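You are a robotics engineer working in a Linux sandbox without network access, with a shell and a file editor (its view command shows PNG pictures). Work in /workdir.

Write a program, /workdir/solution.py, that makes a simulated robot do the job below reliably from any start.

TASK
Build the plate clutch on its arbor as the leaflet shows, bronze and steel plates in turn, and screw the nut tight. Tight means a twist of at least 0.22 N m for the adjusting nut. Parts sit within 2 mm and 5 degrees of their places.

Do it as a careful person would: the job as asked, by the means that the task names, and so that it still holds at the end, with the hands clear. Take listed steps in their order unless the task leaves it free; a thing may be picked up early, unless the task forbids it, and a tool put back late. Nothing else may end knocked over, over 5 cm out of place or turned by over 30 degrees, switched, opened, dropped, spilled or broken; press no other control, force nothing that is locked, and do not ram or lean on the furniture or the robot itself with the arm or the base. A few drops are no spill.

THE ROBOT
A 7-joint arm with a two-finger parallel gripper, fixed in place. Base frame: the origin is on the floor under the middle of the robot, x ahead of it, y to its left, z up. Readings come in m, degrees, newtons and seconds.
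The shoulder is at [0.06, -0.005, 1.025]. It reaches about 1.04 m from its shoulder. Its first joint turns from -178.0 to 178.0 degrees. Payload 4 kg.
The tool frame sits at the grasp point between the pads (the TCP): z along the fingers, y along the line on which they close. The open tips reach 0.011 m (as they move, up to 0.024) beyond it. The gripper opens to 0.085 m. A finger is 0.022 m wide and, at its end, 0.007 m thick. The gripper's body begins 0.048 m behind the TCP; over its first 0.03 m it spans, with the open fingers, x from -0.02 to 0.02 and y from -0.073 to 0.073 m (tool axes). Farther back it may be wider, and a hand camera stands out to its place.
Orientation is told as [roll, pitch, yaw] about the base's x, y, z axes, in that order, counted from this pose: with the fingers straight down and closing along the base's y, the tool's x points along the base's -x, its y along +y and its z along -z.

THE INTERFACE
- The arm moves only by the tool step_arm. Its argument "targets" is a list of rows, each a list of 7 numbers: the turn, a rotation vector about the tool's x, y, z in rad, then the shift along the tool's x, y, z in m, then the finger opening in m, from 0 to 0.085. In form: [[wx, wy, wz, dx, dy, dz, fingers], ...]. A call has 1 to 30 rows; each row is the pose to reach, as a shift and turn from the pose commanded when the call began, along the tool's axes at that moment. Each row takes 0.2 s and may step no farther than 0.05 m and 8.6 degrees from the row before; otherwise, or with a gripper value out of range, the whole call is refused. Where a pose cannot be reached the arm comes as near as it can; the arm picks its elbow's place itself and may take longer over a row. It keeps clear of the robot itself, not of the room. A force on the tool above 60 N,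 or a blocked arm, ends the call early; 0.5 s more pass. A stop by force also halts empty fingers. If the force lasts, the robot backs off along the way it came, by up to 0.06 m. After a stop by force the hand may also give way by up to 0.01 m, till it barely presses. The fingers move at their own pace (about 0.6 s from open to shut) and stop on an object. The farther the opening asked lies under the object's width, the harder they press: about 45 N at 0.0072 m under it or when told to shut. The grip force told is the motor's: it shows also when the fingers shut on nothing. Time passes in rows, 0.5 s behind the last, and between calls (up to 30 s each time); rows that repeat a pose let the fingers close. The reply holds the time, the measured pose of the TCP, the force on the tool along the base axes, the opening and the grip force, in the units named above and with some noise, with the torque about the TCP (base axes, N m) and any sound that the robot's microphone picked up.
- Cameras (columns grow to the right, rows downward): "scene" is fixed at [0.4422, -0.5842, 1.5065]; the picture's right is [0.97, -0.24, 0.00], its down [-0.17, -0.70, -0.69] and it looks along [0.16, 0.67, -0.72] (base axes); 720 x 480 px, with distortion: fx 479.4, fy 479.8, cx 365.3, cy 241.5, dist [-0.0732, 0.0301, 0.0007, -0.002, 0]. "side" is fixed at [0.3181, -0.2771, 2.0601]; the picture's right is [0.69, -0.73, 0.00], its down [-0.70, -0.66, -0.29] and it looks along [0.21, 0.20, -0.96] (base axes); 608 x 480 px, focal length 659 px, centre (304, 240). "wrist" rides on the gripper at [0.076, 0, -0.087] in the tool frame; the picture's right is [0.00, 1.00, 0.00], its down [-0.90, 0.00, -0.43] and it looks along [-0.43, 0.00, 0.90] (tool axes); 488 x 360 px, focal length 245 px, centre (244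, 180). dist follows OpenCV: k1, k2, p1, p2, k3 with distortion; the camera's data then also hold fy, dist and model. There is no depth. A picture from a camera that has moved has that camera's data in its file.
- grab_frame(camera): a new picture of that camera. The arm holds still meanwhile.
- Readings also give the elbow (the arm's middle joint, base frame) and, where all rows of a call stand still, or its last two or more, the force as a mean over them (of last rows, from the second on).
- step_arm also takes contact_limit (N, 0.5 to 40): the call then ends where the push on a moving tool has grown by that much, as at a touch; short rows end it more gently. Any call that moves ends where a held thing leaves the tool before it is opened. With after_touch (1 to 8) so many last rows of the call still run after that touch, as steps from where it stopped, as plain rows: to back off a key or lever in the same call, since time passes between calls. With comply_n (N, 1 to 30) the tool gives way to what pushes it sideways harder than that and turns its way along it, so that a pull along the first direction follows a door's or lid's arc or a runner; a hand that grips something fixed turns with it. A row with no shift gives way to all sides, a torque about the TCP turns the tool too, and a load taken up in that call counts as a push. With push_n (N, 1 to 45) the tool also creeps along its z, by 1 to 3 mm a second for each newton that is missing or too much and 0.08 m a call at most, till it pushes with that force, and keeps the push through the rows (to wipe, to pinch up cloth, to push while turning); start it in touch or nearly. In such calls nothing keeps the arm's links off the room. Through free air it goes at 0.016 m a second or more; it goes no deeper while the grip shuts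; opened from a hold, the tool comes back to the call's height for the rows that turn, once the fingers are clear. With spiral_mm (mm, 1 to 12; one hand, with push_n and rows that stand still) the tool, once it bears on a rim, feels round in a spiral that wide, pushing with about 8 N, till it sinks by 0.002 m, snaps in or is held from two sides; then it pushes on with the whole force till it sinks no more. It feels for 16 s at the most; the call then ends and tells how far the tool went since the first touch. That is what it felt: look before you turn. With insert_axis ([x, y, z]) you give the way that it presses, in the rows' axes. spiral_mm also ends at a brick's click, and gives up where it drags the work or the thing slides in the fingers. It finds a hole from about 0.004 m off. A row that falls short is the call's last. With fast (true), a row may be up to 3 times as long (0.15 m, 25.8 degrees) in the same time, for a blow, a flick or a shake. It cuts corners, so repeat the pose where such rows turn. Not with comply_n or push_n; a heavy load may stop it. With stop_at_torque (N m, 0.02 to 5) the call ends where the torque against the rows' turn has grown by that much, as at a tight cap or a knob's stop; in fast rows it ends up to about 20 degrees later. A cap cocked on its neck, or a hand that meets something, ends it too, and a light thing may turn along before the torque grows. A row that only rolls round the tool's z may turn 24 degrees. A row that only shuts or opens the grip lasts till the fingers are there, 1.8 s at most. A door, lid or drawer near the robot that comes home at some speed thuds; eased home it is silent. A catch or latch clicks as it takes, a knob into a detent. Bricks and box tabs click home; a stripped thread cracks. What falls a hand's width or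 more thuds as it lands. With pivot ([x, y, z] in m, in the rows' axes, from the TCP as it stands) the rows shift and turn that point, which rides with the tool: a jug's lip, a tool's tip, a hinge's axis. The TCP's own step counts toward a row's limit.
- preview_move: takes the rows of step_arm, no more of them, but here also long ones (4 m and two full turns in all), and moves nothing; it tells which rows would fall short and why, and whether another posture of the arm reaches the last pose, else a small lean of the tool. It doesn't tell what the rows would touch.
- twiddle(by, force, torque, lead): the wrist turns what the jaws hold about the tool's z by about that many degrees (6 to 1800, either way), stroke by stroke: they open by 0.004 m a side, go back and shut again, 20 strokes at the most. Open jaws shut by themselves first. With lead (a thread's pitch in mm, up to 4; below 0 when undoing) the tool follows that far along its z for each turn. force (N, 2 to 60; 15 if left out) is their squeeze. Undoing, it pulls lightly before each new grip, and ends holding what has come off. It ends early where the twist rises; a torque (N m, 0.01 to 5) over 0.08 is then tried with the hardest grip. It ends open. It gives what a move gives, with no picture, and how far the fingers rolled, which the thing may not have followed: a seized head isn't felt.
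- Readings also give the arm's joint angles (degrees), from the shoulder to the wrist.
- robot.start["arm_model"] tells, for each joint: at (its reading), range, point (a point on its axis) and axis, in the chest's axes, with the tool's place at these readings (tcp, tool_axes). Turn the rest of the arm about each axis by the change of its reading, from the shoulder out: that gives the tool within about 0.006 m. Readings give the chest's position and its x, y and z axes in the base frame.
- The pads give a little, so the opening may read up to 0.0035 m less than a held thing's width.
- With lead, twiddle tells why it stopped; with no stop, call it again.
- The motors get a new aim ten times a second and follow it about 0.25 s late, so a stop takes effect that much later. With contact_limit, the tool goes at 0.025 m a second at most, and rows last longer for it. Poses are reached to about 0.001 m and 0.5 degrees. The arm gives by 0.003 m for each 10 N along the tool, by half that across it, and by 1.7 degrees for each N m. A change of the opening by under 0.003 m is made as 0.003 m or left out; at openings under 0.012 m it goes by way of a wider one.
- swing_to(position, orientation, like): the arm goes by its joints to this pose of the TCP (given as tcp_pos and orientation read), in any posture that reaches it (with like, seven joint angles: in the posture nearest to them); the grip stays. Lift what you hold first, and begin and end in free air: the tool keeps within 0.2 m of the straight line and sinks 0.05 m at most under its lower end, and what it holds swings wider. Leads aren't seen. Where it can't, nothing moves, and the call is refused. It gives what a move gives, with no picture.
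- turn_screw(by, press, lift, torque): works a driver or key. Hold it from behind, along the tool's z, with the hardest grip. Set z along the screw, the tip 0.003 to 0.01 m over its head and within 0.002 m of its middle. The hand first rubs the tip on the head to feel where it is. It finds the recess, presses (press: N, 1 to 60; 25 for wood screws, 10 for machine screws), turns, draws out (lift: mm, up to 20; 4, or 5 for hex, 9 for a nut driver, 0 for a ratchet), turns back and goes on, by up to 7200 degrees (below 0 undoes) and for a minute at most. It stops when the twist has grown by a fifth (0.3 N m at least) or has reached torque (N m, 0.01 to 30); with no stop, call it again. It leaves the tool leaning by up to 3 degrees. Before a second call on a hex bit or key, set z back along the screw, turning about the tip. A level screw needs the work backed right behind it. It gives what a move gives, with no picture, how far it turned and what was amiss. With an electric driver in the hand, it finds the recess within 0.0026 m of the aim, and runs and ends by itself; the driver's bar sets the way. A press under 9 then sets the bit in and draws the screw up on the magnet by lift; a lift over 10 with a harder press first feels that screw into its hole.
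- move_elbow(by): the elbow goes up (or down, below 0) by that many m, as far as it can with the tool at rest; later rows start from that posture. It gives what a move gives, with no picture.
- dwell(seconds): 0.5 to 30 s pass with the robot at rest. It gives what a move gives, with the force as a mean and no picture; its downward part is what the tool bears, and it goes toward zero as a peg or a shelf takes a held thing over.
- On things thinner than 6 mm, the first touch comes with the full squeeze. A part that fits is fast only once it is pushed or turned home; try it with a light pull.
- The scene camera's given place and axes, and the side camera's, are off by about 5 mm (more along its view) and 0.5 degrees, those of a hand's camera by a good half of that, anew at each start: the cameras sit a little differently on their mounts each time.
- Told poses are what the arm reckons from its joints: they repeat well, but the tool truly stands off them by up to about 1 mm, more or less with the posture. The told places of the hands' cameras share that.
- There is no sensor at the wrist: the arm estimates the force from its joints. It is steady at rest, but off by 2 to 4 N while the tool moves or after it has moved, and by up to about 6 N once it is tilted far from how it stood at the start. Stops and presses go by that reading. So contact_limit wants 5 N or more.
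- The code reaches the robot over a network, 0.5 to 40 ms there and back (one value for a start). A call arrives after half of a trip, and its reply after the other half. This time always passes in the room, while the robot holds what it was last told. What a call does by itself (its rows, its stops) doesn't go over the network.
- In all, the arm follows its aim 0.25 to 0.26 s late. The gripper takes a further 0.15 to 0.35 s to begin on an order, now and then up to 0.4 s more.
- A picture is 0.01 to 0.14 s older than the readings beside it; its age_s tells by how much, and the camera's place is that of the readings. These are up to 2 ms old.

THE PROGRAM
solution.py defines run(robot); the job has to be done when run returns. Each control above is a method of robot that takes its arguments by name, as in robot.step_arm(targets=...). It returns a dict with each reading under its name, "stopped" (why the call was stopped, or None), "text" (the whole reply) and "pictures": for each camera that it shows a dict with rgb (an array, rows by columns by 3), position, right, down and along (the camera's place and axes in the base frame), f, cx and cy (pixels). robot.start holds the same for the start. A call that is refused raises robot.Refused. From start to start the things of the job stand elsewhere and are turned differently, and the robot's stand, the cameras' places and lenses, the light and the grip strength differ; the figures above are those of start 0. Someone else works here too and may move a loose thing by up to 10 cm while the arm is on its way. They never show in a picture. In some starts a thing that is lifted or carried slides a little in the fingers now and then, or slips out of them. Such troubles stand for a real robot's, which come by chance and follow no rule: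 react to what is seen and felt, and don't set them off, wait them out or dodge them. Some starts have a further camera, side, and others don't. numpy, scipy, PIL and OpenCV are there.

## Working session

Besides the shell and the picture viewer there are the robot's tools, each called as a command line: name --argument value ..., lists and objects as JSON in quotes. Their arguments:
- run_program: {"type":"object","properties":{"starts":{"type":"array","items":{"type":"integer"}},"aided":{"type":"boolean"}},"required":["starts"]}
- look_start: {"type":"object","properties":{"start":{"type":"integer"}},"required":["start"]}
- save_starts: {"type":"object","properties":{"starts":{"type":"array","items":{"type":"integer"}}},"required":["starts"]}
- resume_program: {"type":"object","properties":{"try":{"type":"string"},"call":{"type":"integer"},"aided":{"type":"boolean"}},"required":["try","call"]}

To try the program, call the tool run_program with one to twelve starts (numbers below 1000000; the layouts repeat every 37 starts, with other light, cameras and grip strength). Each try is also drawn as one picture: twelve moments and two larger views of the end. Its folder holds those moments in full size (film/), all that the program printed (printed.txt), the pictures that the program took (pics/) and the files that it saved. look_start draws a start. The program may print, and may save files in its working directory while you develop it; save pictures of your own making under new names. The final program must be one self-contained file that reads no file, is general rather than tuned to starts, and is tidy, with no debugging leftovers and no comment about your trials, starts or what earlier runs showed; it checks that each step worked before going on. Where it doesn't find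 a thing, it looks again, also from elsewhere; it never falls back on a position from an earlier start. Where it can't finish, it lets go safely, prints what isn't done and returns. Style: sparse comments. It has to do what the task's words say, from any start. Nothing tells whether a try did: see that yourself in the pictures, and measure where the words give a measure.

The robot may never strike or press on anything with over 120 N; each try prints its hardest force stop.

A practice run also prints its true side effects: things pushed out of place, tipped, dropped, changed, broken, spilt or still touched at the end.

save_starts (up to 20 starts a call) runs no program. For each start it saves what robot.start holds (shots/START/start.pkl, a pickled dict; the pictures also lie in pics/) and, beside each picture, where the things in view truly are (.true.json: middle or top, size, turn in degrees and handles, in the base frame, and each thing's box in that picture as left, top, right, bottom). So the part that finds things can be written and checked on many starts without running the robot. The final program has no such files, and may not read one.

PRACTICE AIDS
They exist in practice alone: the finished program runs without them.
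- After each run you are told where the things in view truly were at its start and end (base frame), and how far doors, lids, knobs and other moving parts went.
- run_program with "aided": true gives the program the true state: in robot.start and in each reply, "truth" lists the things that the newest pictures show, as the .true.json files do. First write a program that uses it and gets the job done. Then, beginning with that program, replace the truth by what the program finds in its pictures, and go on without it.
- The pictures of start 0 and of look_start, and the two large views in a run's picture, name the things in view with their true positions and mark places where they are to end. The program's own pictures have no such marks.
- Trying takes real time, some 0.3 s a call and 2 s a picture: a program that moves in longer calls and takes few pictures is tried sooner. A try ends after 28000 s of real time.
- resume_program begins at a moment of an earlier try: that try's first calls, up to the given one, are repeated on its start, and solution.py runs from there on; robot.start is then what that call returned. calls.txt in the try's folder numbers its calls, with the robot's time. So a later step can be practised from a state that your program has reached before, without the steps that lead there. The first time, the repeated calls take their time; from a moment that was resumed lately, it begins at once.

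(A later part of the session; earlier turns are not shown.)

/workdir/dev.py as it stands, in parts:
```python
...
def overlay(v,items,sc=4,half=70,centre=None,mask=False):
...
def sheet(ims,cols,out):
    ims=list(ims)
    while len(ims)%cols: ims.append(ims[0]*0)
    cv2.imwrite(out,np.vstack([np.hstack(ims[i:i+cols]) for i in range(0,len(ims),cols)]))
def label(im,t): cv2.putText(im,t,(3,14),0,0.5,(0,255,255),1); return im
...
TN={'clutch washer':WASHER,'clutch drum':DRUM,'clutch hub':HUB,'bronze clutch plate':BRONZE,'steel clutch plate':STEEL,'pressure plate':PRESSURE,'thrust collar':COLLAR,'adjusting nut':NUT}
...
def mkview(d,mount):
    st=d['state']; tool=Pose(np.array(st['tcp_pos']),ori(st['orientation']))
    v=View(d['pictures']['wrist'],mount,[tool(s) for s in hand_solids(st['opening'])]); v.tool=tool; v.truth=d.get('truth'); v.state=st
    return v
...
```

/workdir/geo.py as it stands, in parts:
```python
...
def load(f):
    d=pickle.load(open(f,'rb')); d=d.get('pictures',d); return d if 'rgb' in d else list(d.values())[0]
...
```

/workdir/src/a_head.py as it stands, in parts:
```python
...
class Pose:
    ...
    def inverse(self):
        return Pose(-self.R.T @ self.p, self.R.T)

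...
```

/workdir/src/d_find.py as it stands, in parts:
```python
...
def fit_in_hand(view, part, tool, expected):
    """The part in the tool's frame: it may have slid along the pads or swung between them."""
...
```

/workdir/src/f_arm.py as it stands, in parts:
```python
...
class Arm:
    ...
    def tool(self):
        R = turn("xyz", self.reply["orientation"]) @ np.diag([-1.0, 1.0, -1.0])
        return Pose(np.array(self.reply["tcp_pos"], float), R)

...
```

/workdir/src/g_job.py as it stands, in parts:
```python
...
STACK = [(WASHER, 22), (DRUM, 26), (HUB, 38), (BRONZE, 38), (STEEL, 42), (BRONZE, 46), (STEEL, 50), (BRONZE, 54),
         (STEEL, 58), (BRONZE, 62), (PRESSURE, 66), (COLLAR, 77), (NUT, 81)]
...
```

```bash
cd /workdir; cut -c1-170 runs/020_start0/log.txt
```

```text
    stop: stopped in row 8: the force on the tool changed by as much as was aske t29 p[674.8, 10.2, 854.3] h-0 l0 F[0.6, 0.5, 2.8] o0.0
survey 12 0.7397 [674.8, 10.0, 739.7] 0.1 [('ste', 0.91), ('ste', 0.89), ('adj', 0.82), ('thr', 0.82), ('bro', 0.82), ('bro', 0.81), ('ste', 0.8), ('pre', 0.8), ('bro', 0
washer #12 score 0.91 grip 44.7 t61 p[537.4, 279.6, 861.0] h-0 l0 F[-0.2, -0.1, 0.3] o37.7
  grip #13 score 0.84  moved [-0.1, 0.5, -0.2] [-0.1, -0.9, 0.0] err [-0.8, 0.6, -0.7] yaw 0.0 tilt 1.0/2
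    stop: stopped in row 6: the force on the tool changed by as much as was aske t73 p[675.2, 10.6, 785.4] h-0 l1 F[0.2, 0.5, 0.9] o37.7
  lower True h 24.6 seat 22 t73 p[675.2, 10.6, 785.4] h-0 l1 F[0.2, 0.5, 0.9] o37.7
  inspect #14 (0.75, [-0.4, -0.4, 0.0], 0.1, 'err [-0.6, -0.4, -0.3] yaw 0.0 tilt 0.0/0')
drum #15 score 0.71 grip 45.0 t93 p[524.7, 21.9, 860.2] h-8 l0 F[0.2, -0.5, -2.4] o58.1
  grip #16 score 0.72  moved [-0.9, 0.1, 0.6] [0.2, -0.3, 0.0] err [-1.2, -0.4, -0.6] yaw 0.1 tilt 0.2/0
  lower True h 25.7 seat 26 t105 p[675.6, 10.3, 786.9] h15 l0 F[-2.8, 0.0, 4.9] o58.1
  inspect #17 (0.69, [0.3, -0.2, 0.0], 0.1, 'err [0.1, -0.2, 0.2] yaw 0.1 tilt 0.0/0')
  MISHAP in pick the fingers missed it t122 p[529.8, 122.0, 777.4] h15 l0 F[1.4, 0.0, 0.5] o0.0
survey 25 0.7397 [674.8, 10.0, 739.7] 0.1 [('ste', 0.9), ('ste', 0.88), ('bro', 0.83), ('adj', 0.82), ('bro', 0.82), ('thr', 0.82), ('ste', 0.8), ('pre', 0.8), ('bro', 0.
  EXAMINE #26 (np.float64(0.57), [593.6, 120.1, 739.7], 'err [-0.4, 0.1, -0.3] yaw -0.1 tilt 0.0/0')
hub #27 score 0.57 grip 44.6 t166 p[592.6, 120.8, 877.9] h-39 l0 F[0.2, 0.5, 2.3] o22.1
  grip #28 score 0.74  moved [-0.1, 0.3, -0.2] [0.1, -0.4, -0.1] err [-0.4, -0.2, -0.1] yaw 0.3 tilt 0.4/0
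  lower True h 38.1 seat 38 t177 p[674.4, 10.4, 815.4] h-0 l0 F[-2.3, 0.6, 6.4] o22.1
  inspect #29 (0.52, [0.5, 0.1, 0.0], 1.6, 'err [0.3, 0.1, -0.3] yaw 1.6 tilt 0.0/0')
bronze plate #30 score 0.84 grip 44.9 t197 p[629.1, 207.4, 857.2] h22 l0 F[1.4, 0.6, 1.4] o58.1
  grip #31 score 0.84  moved [-0.0, 0.3, -0.2] [-0.3, -0.2, 0.3] err [-0.7, 0.6, -0.8] yaw 0.1 tilt 0.1/1
    stop: the arm fell short t208 p[674.9, 10.1, 797.2] h0 l0 F[-1.9, 0.6, 9.1] o58.1
  lower True h 40.3 seat 38 t208 p[674.9, 10.1, 797.2] h0 l0 F[-1.9, 0.6, 9.1] o58.1
    stop: the arm fell short t211 p[674.8, 10.2, 856.3] h0 l0 F[0.3, 2.4, 0.7] o67.7
  inspect #32 (0.48, [0.2, 0.4, 0.0], 0.3, 'err [0.0, 0.4, -0.3] yaw 0.3 tilt 0.0/0')
steel plate #33 score 0.93 grip 44.5 t227 p[629.5, -190.1, 859.7] h-13 l0 F[-0.3, 0.2, 1.3] o45.6
  grip #34 score 0.62  moved [0.3, -0.5, 0.2] [-0.1, 0.2, -0.4] err [-0.7, 0.3, -0.3] yaw 0.3 tilt 0.7/1
    stop: the arm fell short t241 p[675.4, 10.2, 804.0] h90 l0 F[-2.4, 0.4, 9.1] o45.6
  lower True h 44.1 seat 42 t241 p[675.4, 10.2, 804.0] h90 l0 F[-2.4, 0.4, 9.1] o45.6
    stop: the arm fell short t243 p[675.8, 9.9, 857.3] h90 l0 F[1.3, 1.9, 0.7] o54.5
  inspect #35 (0.55, [0.1, 0.2, 0.0], 0.4, 'err [-0.0, 0.2, -0.3] yaw 0.4 tilt 0.0/0')
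bronze plate #36 score 0.83 grip 44.7 t262 p[628.4, 300.0, 858.0] h-0 l0 F[1.4, 0.8, -0.6] o58.1
  grip #37 score 0.82  moved [-0.1, 0.6, -0.0] [-0.0, -0.2, 0.2] err [-0.5, 0.2, -0.3] yaw -0.3 tilt 0.2/0
  lower True h 46.0 seat 46 t273 p[674.8, 10.7, 803.2] h-0 l0 F[-1.1, -0.2, 5.3] o58.1
  inspect #38 (0.61, [0.2, 0.3, 0.0], 0.1, 'err [-1.0, 0.4, -0.3] yaw 0.1 tilt 0.0/0')
steel plate #39 score 0.92 grip 44.9 t293 p[629.1, -274.3, 858.1] h-9 l0 F[0.1, 0.3, -0.8] o45.1
  grip #40 score 0.85  moved [0.7, 0.1, -0.1] [0.1, -0.0, -0.8] err [0.3, -0.1, -0.2] yaw 0.5 tilt 0.1/0
    stop: stopped in row 7: the force on the tool changed by as much as was aske t304 p[674.3, 10.4, 812.0] h-1 l0 F[-1.0, 0.2, 1.6] o45.1
  lower True h 52.9 seat 50 t304 p[674.3, 10.4, 812.0] h-1 l0 F[-1.0, 0.2, 1.6] o45.1
  inspect #41 (0.58, [0.2, 0.0, 0.0], -0.8, 'err [-0.9, 0.1, -0.3] yaw 0.2 tilt 0.0/0')
bronze plate #42 score 0.84 grip 44.8 t326 p[721.6, 208.2, 856.3] h-24 l0 F[0.9, -0.9, 1.1] o58.1
  grip #43 score 0.82  moved [-0.3, 0.3, 0.0] [-0.2, -0.2, 0.4] err [-0.5, 0.5, -0.0] yaw -0.3 tilt 0.3/1
  lower True h 53.9 seat 54 t334 p[675.3, 9.4, 810.6] h1 l1 F[0.2, -0.6, 6.2] o58.1
  inspect #44 (0.69, [0.3, -0.5, 0.0], 0.6, 'err [-0.9, -0.4, -0.3] yaw -0.4 tilt 0.0/0')
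steel plate #45 score 0.93 grip 44.9 t354 p[719.8, -190.2, 859.7] h-5 l0 F[1.2, -0.1, 1.8] o45.6
  grip #46 score 0.79  moved [0.7, 0.5, 0.1] [-0.2, -0.1, 1.6] err [-0.7, 0.6, -0.7] yaw -1.2 tilt 0.2/1
    stop: stopped in row 5: the force on the tool changed by as much as was aske t364 p[675.9, 9.9, 827.2] h-88 l0 F[-1.1, 0.6, 0.6] o45.6
    stop: stopped in row 4: the force on the tool changed by as much as was aske t365 p[676.2, 9.9, 827.2] h-88 l0 F[-1.0, 1.0, 1.0] o45.6
  lower False h 67.4 seat 58 t365 p[676.2, 9.9, 827.2] h-88 l0 F[-1.0, 1.0, 1.0] o45.6
  grip #47 score 0.81  moved [-0.2, 0.2, -0.0] [-0.1, -0.9, -0.3] err [-0.8, 0.1, -0.8] yaw -1.6 tilt 1.1/1
    stop: the arm fell short t374 p[675.3, 10.6, 820.0] h-88 l1 F[-1.1, 0.5, 8.8] o45.6
  lower True h 60.2 seat 58 t374 p[675.3, 10.6, 820.0] h-88 l1 F[-1.1, 0.5, 8.8] o45.6
    stop: the arm fell short t377 p[674.8, 10.8, 857.3] h-88 l1 F[1.8, 0.3, 2.5] o55.2
  inspect #48 (0.75, [-0.0, -0.1, 0.0], 0.3, 'err [-0.2, -0.1, -0.3] yaw -0.7 tilt 0.0/0')
bronze plate #49 score 0.71 grip 44.9 t396 p[720.1, 299.9, 857.7] h44 l6 F[-0.3, 1.4, 0.4] o58.1
  grip #50 score 0.75  moved [0.3, 0.3, 0.2] [0.2, 0.0, -0.1] err [-0.6, -0.3, -0.6] yaw 0.0 tilt 0.3/1
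  lower True h 61.6 seat 62 t408 p[674.3, 10.0, 818.5] h0 l6 F[-0.4, -0.4, 4.5] o58.1
  inspect #51 (0.81, [0.3, -0.2, 0.0], 0.0, 'err [-0.8, -0.2, -0.3] yaw 0.0 tilt 0.0/0')
pressure plate #52 score 0.75 grip 44.2 t428 p[557.2, -76.8, 864.9] h15 l0 F[0.7, -1.0, -0.7] o45.1
  grip #53 score 0.66  moved [1.1, 0.2, -0.3] [-0.0, 1.2, -0.1] err [-0.4, 0.0, -0.4] yaw 0.3 tilt 1.1/0
  lower True h 66.5 seat 66 t439 p[674.7, 9.8, 830.2] h0 l1 F[-1.7, -0.5, 5.9] o45.1
  inspect #54 (0.71, [0.2, -0.4, 0.0], -0.6, 'err [-1.0, -0.3, 0.2] yaw -0.6 tilt 0.0/0')
thrust collar #55 score 0.78 grip 44.5 t459 p[718.5, -275.4, 860.4] h-0 l3 F[0.9, 0.5, 0.5] o37.7
  grip #56 score 0.63  moved [-0.9, 0.6, 1.3] [-0.1, -0.7, -0.0] err [-1.9, -0.6, -1.9] yaw 0.0 tilt 0.8/1
    stop: stopped in row 6: the force on the tool changed by as much as was aske t467 p[673.7, 10.2, 840.8] h0 l4 F[0.7, -0.8, 1.4] o37.7
  lower True h 79.4 seat 77 t467 p[673.7, 10.2, 840.8] h0 l4 F[0.7, -0.8, 1.4] o37.7
  inspect #57 (0.66, [-0.2, -0.3, 0.0], 0.1, 'err [-0.4, -0.3, -0.3] yaw 0.0 tilt 0.0/0')
adjusting nut #58 score 0.85 grip 44.6 t487 p[764.4, -83.4, 866.2] h-30 l3 F[-0.6, 0.2, -0.8] o34.1
  grip #59 score 0.69  moved [-0.2, 0.7, -0.0] [0.1, -0.1, -0.0] err [-0.1, 0.1, -0.5] yaw 0.0 tilt 0.1/0
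  grip #60 score 0.72  moved [-0.5, -0.6, -0.1] [-0.0, -0.2, 0.0] err [-0.3, 0.1, -0.0] yaw 0.0 tilt 0.2/0
  grip #61 score 0.71  moved [0.2, 0.1, -0.1] [-0.0, -0.4, 0.0] err [-0.2, -0.3, 0.0] yaw 0.0 tilt 0.6/0
    stop: stopped in row 3: the force on the tool changed by as much as was aske t502 p[674.1, 10.6, 855.3] h-0 l4 F[0.0, 0.7, 1.7] o34.1
  twiddle 720.0 None t553 p[674.2, 10.3, 853.4] h-180 l4 F[0.9, 1.0, 1.6] o50.9
  twiddle 720.0 None t616 p[675.1, 10.6, 850.3] h-180 l0 F[0.7, 0.0, 2.1] o50.9
  twiddle 416.0 the twist at the wrist rose to the torque asked for t674 p[675.2, 10.4, 848.1] h-59 l1 F[1.1, 1.1, 1.6] o50.9
  inspect #62 (0.75, [-0.1, 0.2, 0.0], 0.1, 'err [-0.3, 0.2, 0.2] yaw 0.0 tilt 0.0/0')
    stop: stopped in row 6: the force on the tool changed by as much as was aske t681 p[675.0, 9.5, 860.0] h30 l0 F[0.5, 0.8, 2.0] o20.4
    stop: stopped in row 2: the held thing left the tool; the commanded pose is  t684 p[676.6, 7.9, 859.9] h30 l0 F[-1.0, 0.7, 5.1] o19.9
  press h 80.8 twist 0.00 t685 p[677.5, 7.9, 874.4] h30 l1 F[-0.1, 1.3, 0.1] o19.9
  twiddle 1.0 the twist at the wrist rose to the torque asked for t702 p[674.4, 10.5, 846.6] h-12 l0 F[0.9, 1.3, 2.5] o50.9
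    stop: stopped in row 6: the force on the tool changed by as much as was aske t708 p[674.1, 10.7, 860.0] h30 l0 F[0.5, -0.8, 2.4] o19.7
    stop: stopped in row 7: the held thing left the tool; the commanded pose is  t717 p[676.7, 8.5, 871.3] h0 l2 F[0.5, 0.1, 1.0] o19.7
  press h 80.8 twist 0.26 t718 p[677.0, 8.4, 874.6] h0 l2 F[0.3, 0.1, 1.1] o19.7
    stop: stopped in row 6: the force on the tool changed by as much as was aske t722 p[674.4, 10.0, 860.1] h30 l0 F[-1.0, 0.0, 2.9] o19.7
    stop: stopped in row 7: the held thing left the tool; the commanded pose is  t732 p[677.1, 9.1, 867.6] h0 l2 F[-0.7, 0.3, 0.0] o19.7
  press h 80.9 twist 0.14 t732 p[676.7, 9.0, 874.7] h0 l2 F[-0.7, 0.3, -0.8] o19.7
    stop: stopped in row 6: the force on the tool changed by as much as was aske t736 p[674.4, 10.3, 859.8] h30 l0 F[0.5, 3.3, 1.7] o19.7
    stop: stopped in row 6: the held thing left the tool; the commanded pose is  t746 p[673.7, 10.8, 860.3] h0 l2 F[-0.1, 0.6, 0.7] o19.7
  press h 80.6 twist 0.38 t747 p[673.4, 11.0, 874.3] h0 l2 F[0.4, 0.2, 0.3] o19.7
```

View /workdir/runs/020_start0/film.png

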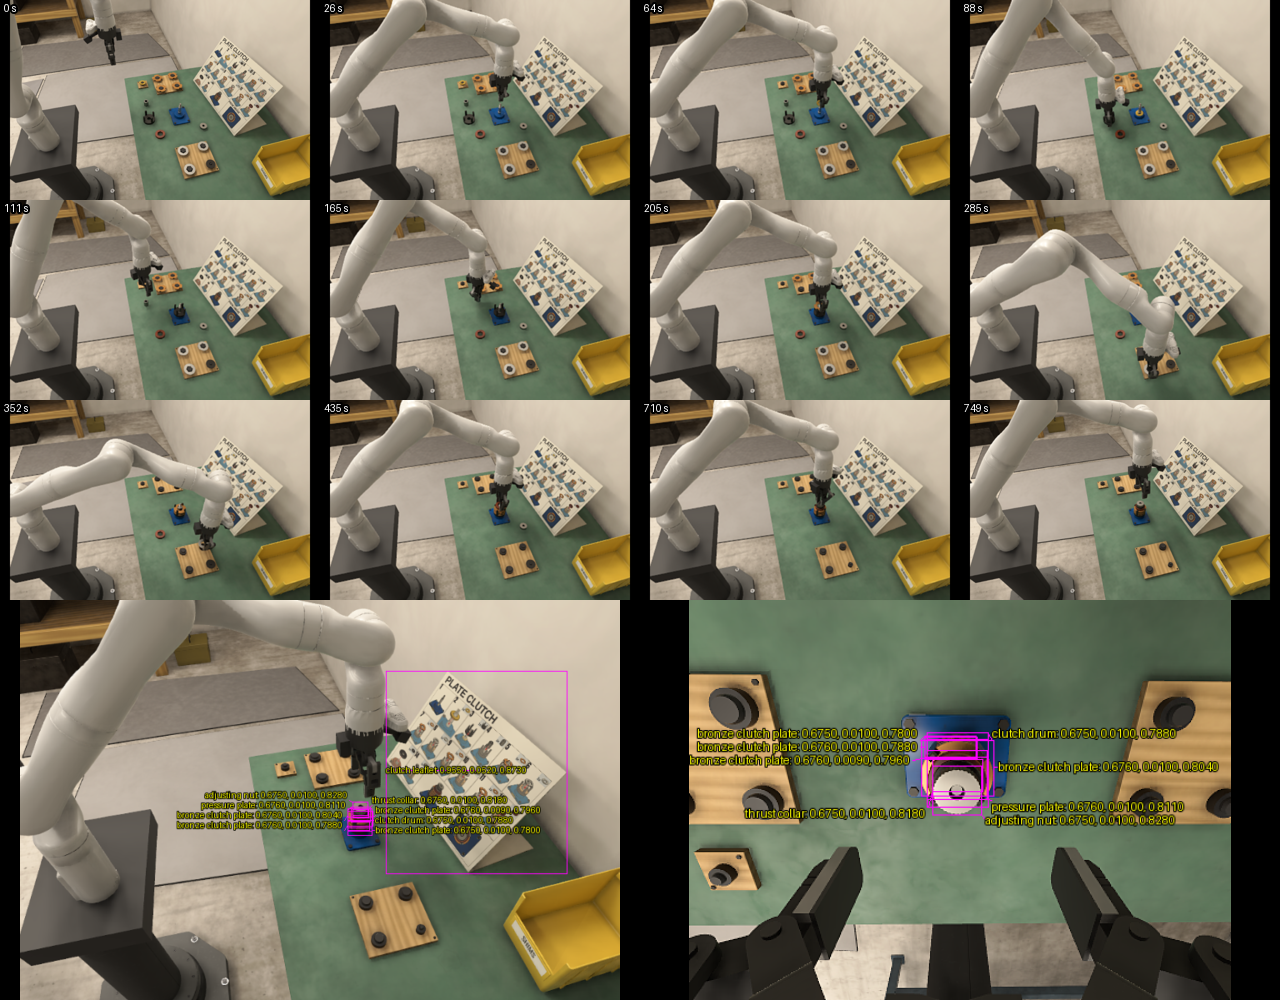

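```bash
cd /workdir; cat > lg.py <<'E'
import sys,re,glob
for d in sorted(glob.glob(f'/workdir/runs/{sys.argv[1]}_start*')):
    print('==',d.split('/')[-1]); cur=''; press=[]; tw=[]; grip=''
    for l in open(d+'/log.txt'):
        l=l.rstrip()
        if not l.startswith(' ') and ' grip ' in l:
            cur=l.split(' #')[0][:6]; grip=l.split(' grip ')[1].split()[0]
            if float(l.split('score ')[1][:4])<.5: print(l[:110])
            continue
        if l.startswith('  press'): press.append('%s/%s'%(l.split()[2],l.split()[4])); continue
        if l.startswith('  twiddle'): tw.append(l.split()[1]+('' if 'None' in l else '!' if 'torque asked' in l else '?'+l[10:70])); continue
        if l.startswith('survey'):
            if l.count('(')!=13 or ' 12 ' not in l[:11]: print(l[:50],l.count('('))
            continue
        if 'changed by as much' in l or 'left the tool' in l and cur=='adjust' and tw: continue
        if l.startswith('  grip'):
            v=[float(x) for x in re.findall(r'-?\d+\.\d+',l)]
            if 'KEPT' not in l and v[0]>.5 and max(map(abs,v[1:4]))<2 and max(map(abs,v[4:7]))<4 and (len(v)<10 or max(map(abs,v[7:10]))<1.6): continue
        if l.startswith('  inspect') and 'None' not in l and float(l.split('(')[1][:4].rstrip(', '))>.43: continue
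        if l.startswith('  lower True'):
            h,s=float(l.split()[3]),float(l.split()[5])
            if h<s+6: continue
        print(cur,re.sub(r'np.float64|stopped in |; the comm.*? t(?=\d)',' ',l.strip())[:150])
    print('grip',grip,'twiddle',*tw,'press',*press)
E
python3 lg.py 020 | sed -n '/start12/,$p' | grep -v "fell short"; grep -h "^pressure\|^hub\|^thrust" runs/020_start{12,4}/log.txt | cut -c1-120
```

```text
== 020_start12
steel  grip #37 score 0.69  moved [-2.1, 0.4, -0.0] [-0.0, -1.1, 0.7] err [0.4, 0.6, -0.1] yaw -0.3 tilt 1.1/1
pressu ASIDE [570.5, -140.3, 740.3]
grip 40.5 twiddle 720.0 730.0 429.0! press 80.6/0.35 80.6/0.29
== 020_start4
hub grip #19 score 0.47  moved [-3.7, 0.1, 2.9] [0.0, 0.1, 1.0] err [-0.7, 0.4, -4.8] yaw -0.7 tilt 0.8/0
hub ASIDE [566.8, 9.6, 739.6]
hub grip #21 score 0.58  moved [-17.1, 0.2, 1.4] [0.4, -23.7, 1.7] err [-10.4, 0.0, -2.8] yaw -1.0 tilt 24.1/0
hub grip #22 score 0.56  moved [0.3, 0.1, 0.0] [0.0, 0.2, -0.1] err [-8.4, -0.2, -6.7] yaw -0.8 tilt 0.3/23
hub ASIDE [566.8, 9.6, 739.6]
hub MISHAP in pick it is no longer where it was seen t164 p[567.4, 9.4, 862.7] h-2 l1 F[-0.5, 0.7, 1.2] o85.3
survey 30 0.7396 [674.8, 9.6, 739.6] -0.2 [('ste', 11
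hub EXAMINE #31 ( (0.61), [587.6, 9.2, 739.6], 'err [-0.4, -0.8, -0.4] yaw 0.6 tilt 0.0/0')
hub grip #33 score 0.69  moved [-0.5, 0.7, -0.2] [0.1, 0.1, -58.8] err [-0.8, -0.6, -0.1] yaw -0.6 tilt 0.8/1
bronze grip #36 score 0.87  moved [-0.6, 0.5, 1.1] [-0.1, -0.5, 0.2] err [-1.6, -0.6, -1.9] yaw -0.4 tilt 0.6/0
bronze inspect #37 (0.43, [0.7, 0.3, 0.0], -0.2, 'err [-0.5, -0.1, -0.4] yaw -0.2 tilt 0.0/0')
steel  grip #39 score 0.76  moved [0.3, 0.5, 0.2] [-0.4, -0.4, -59.0] err [-0.1, 0.1, -0.9] yaw -1.4 tilt 0.6/2
steel  lower False h 66.6 seat 42 t276 p[675.5, 9.2, 826.1] h-89 l1 F[-0.4, 0.4, 0.6] o45.6
pressu grip #58 score 0.68  moved [0.0, 0.6, 0.8] [-0.1, 0.5, 1.3] err [-0.8, -0.6, -1.8] yaw -1.3 tilt 0.6/0
thrust grip #61 score 0.70  moved [-0.9, 0.9, 1.3] [-0.1, -0.6, 0.0] err [-1.2, 0.0, -1.9] yaw 0.0 tilt 0.7/1
adjust grip #64 score 0.67  moved [-1.8, 0.9, 1.1] [0.1, -0.7, -0.0] err [-1.5, -0.3, -1.8] yaw 0.0 tilt 0.4/0
adjust grip #65 score 0.78  moved [0.3, -0.1, -0.3] [-0.0, 0.2, 0.0] err [-0.9, -0.7, -2.1] yaw 0.0 tilt 0.4/1
adjust ASIDE [566.8, 9.6, 739.6]
adjust stop:  row 2: the arm was blocked 750 p[677.2, 8.6, 860.3] h1 l4 F[-1.4, 0.6, 3.3] o19.5
grip 39.2 twiddle 720.0 720.0 443.0! press 80.3/0.50 80.4/0.31
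hub #18 score 0.57 grip 40.5 t121 p[556.5, -57.8, 877.7] h-7 l0 F[-0.2, -0.5, -0.4] o22.0
pressure plate #42 score 0.72 grip 41.0 t376 p[888.2, -342.1, 864.3] h15 l51 F[-1.1, 0.6, 0.9] o45.2
pressure plate #44 score 0.69 grip 40.6 t406 p[572.0, -140.4, 863.7] h-1 l0 F[0.2, 0.5, -1.2] o45.2
thrust collar #47 score 0.84 grip 40.5 t436 p[718.6, -423.6, 858.3] h-15 l15 F[-0.3, 1.0, 0.9] o37.7
hub #18 score 0.79 grip 38.6 t123 p[799.4, 181.2, 876.6] h-30 l36 F[-0.3, -0.1, 1.6] o22.0
hub #20 score 0.65 grip 38.7 t151 p[567.6, 9.5, 877.4] h1 l0 F[0.6, 0.4, -1.5] o22.0
hub #32 score 0.60 grip 39.2 t201 p[587.9, 8.5, 878.7] h-2 l0 F[-0.2, 1.0, -0.8] o22.0
pressure plate #57 score 0.74 grip 38.3 t461 p[523.5, -238.2, 862.3] h1 l0 F[-1.4, -0.5, -1.4] o45.3
thrust collar #60 score 0.82 grip 39.0 t489 p[719.2, -274.9, 860.6] h-0 l3 F[0.9, 0.1, -0.8] o37.5
```

```bash
cd /workdir; cat >> dev.py <<'E'
KINDS={k.name:k for k,_ in STACK}
def loadrun(r):
    d=pickle.load(open(f'/workdir/runs/{r}/log.pkl','rb')); return d
def truthof(v,part,near):
    T=[t for t in v.truth or [] if TN.get(t['name']) is part]
    return min(T,key=lambda t:np.linalg.norm(np.array(t['centre'])-near),default=None)
E
cat > t10.py <<'E'
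exec(open('dev.py').read())
d=loadrun('020_start4'); ims=[]
for i in (19,21,22,33,61,64):
    p=d['pics'][i]; v=mkview(p,d['mount']); name,hp,hR=p['hold']; part=KINDS[name]; e=Pose(hp,hR)
    f=fit_in_hand(v,part,v.tool,e); t=truthof(v,part,v.tool.p); print(i,t, v.tool.inverse()(t['centre'])*1000, e((0,0,part.height/2))*1000)
    ims+=[label(overlay(v,[],3,75,centre=v.tool((0,0,0.02))),str(i)),overlay(v,[(part.shape,v.tool@f.pose)],3,75,centre=v.tool((0,0,0.02)),mask=True)]
sheet(ims,4,'v/a.png')
E
python3 t10.py
```

```text
19 {'name': 'clutch hub', 'centre': [0.566, 0.009, 0.856], 'size': [0.022, 0.025, 0.032], 'yaw': 90.0, 'tilt': 0, 'foot_top_z': [0.84, 0.872]} [-7.27  0.61 21.02] [-6.94  0.   21.53]
21 {'name': 'clutch hub', 'centre': [0.675, 0.009, 0.855], 'size': [0.022, 0.025, 0.032], 'yaw': 89.0, 'tilt': 0, 'foot_top_z': [0.839, 0.872]} [ 0.69  0.31 21.09] [ 1.04  0.01 21.2 ]
22 {'name': 'clutch hub', 'centre': [0.576, 0.01, 0.863], 'size': [0.022, 0.025, 0.032], 'yaw': 89.0, 'tilt': 23, 'foot_top_z': [0.843, 0.883]} [ 0.99  0.26 21.13] [-9.65  0.4  23.96]
33 {'name': 'clutch hub', 'centre': [0.675, 0.009, 0.855], 'size': [0.022, 0.025, 0.032], 'yaw': 89.0, 'tilt': 1, 'foot_top_z': [0.839, 0.871]} [-0.01  0.16 22.1 ] [-0.33 -0.   22.4 ]
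61 {'name': 'thrust collar', 'centre': [0.675, 0.008, 0.842], 'size': [0.038, 0.038, 0.004], 'yaw': -90.0, 'tilt': 1, 'foot_top_z': [0.839, 0.844]} [ 0.48  0.9  18.36] [ 0.06 -0.   18.93]
64 {'name': 'adjusting nut', 'centre': [0.674, 0.009, 0.848], 'size': [0.034, 0.034, 0.015], 'yaw': -39.0, 'tilt': 0, 'foot_top_z': [0.84, 0.856]} [-0.13  0.6  18.6 ] [ 0.05  0.   19.3 ]
```

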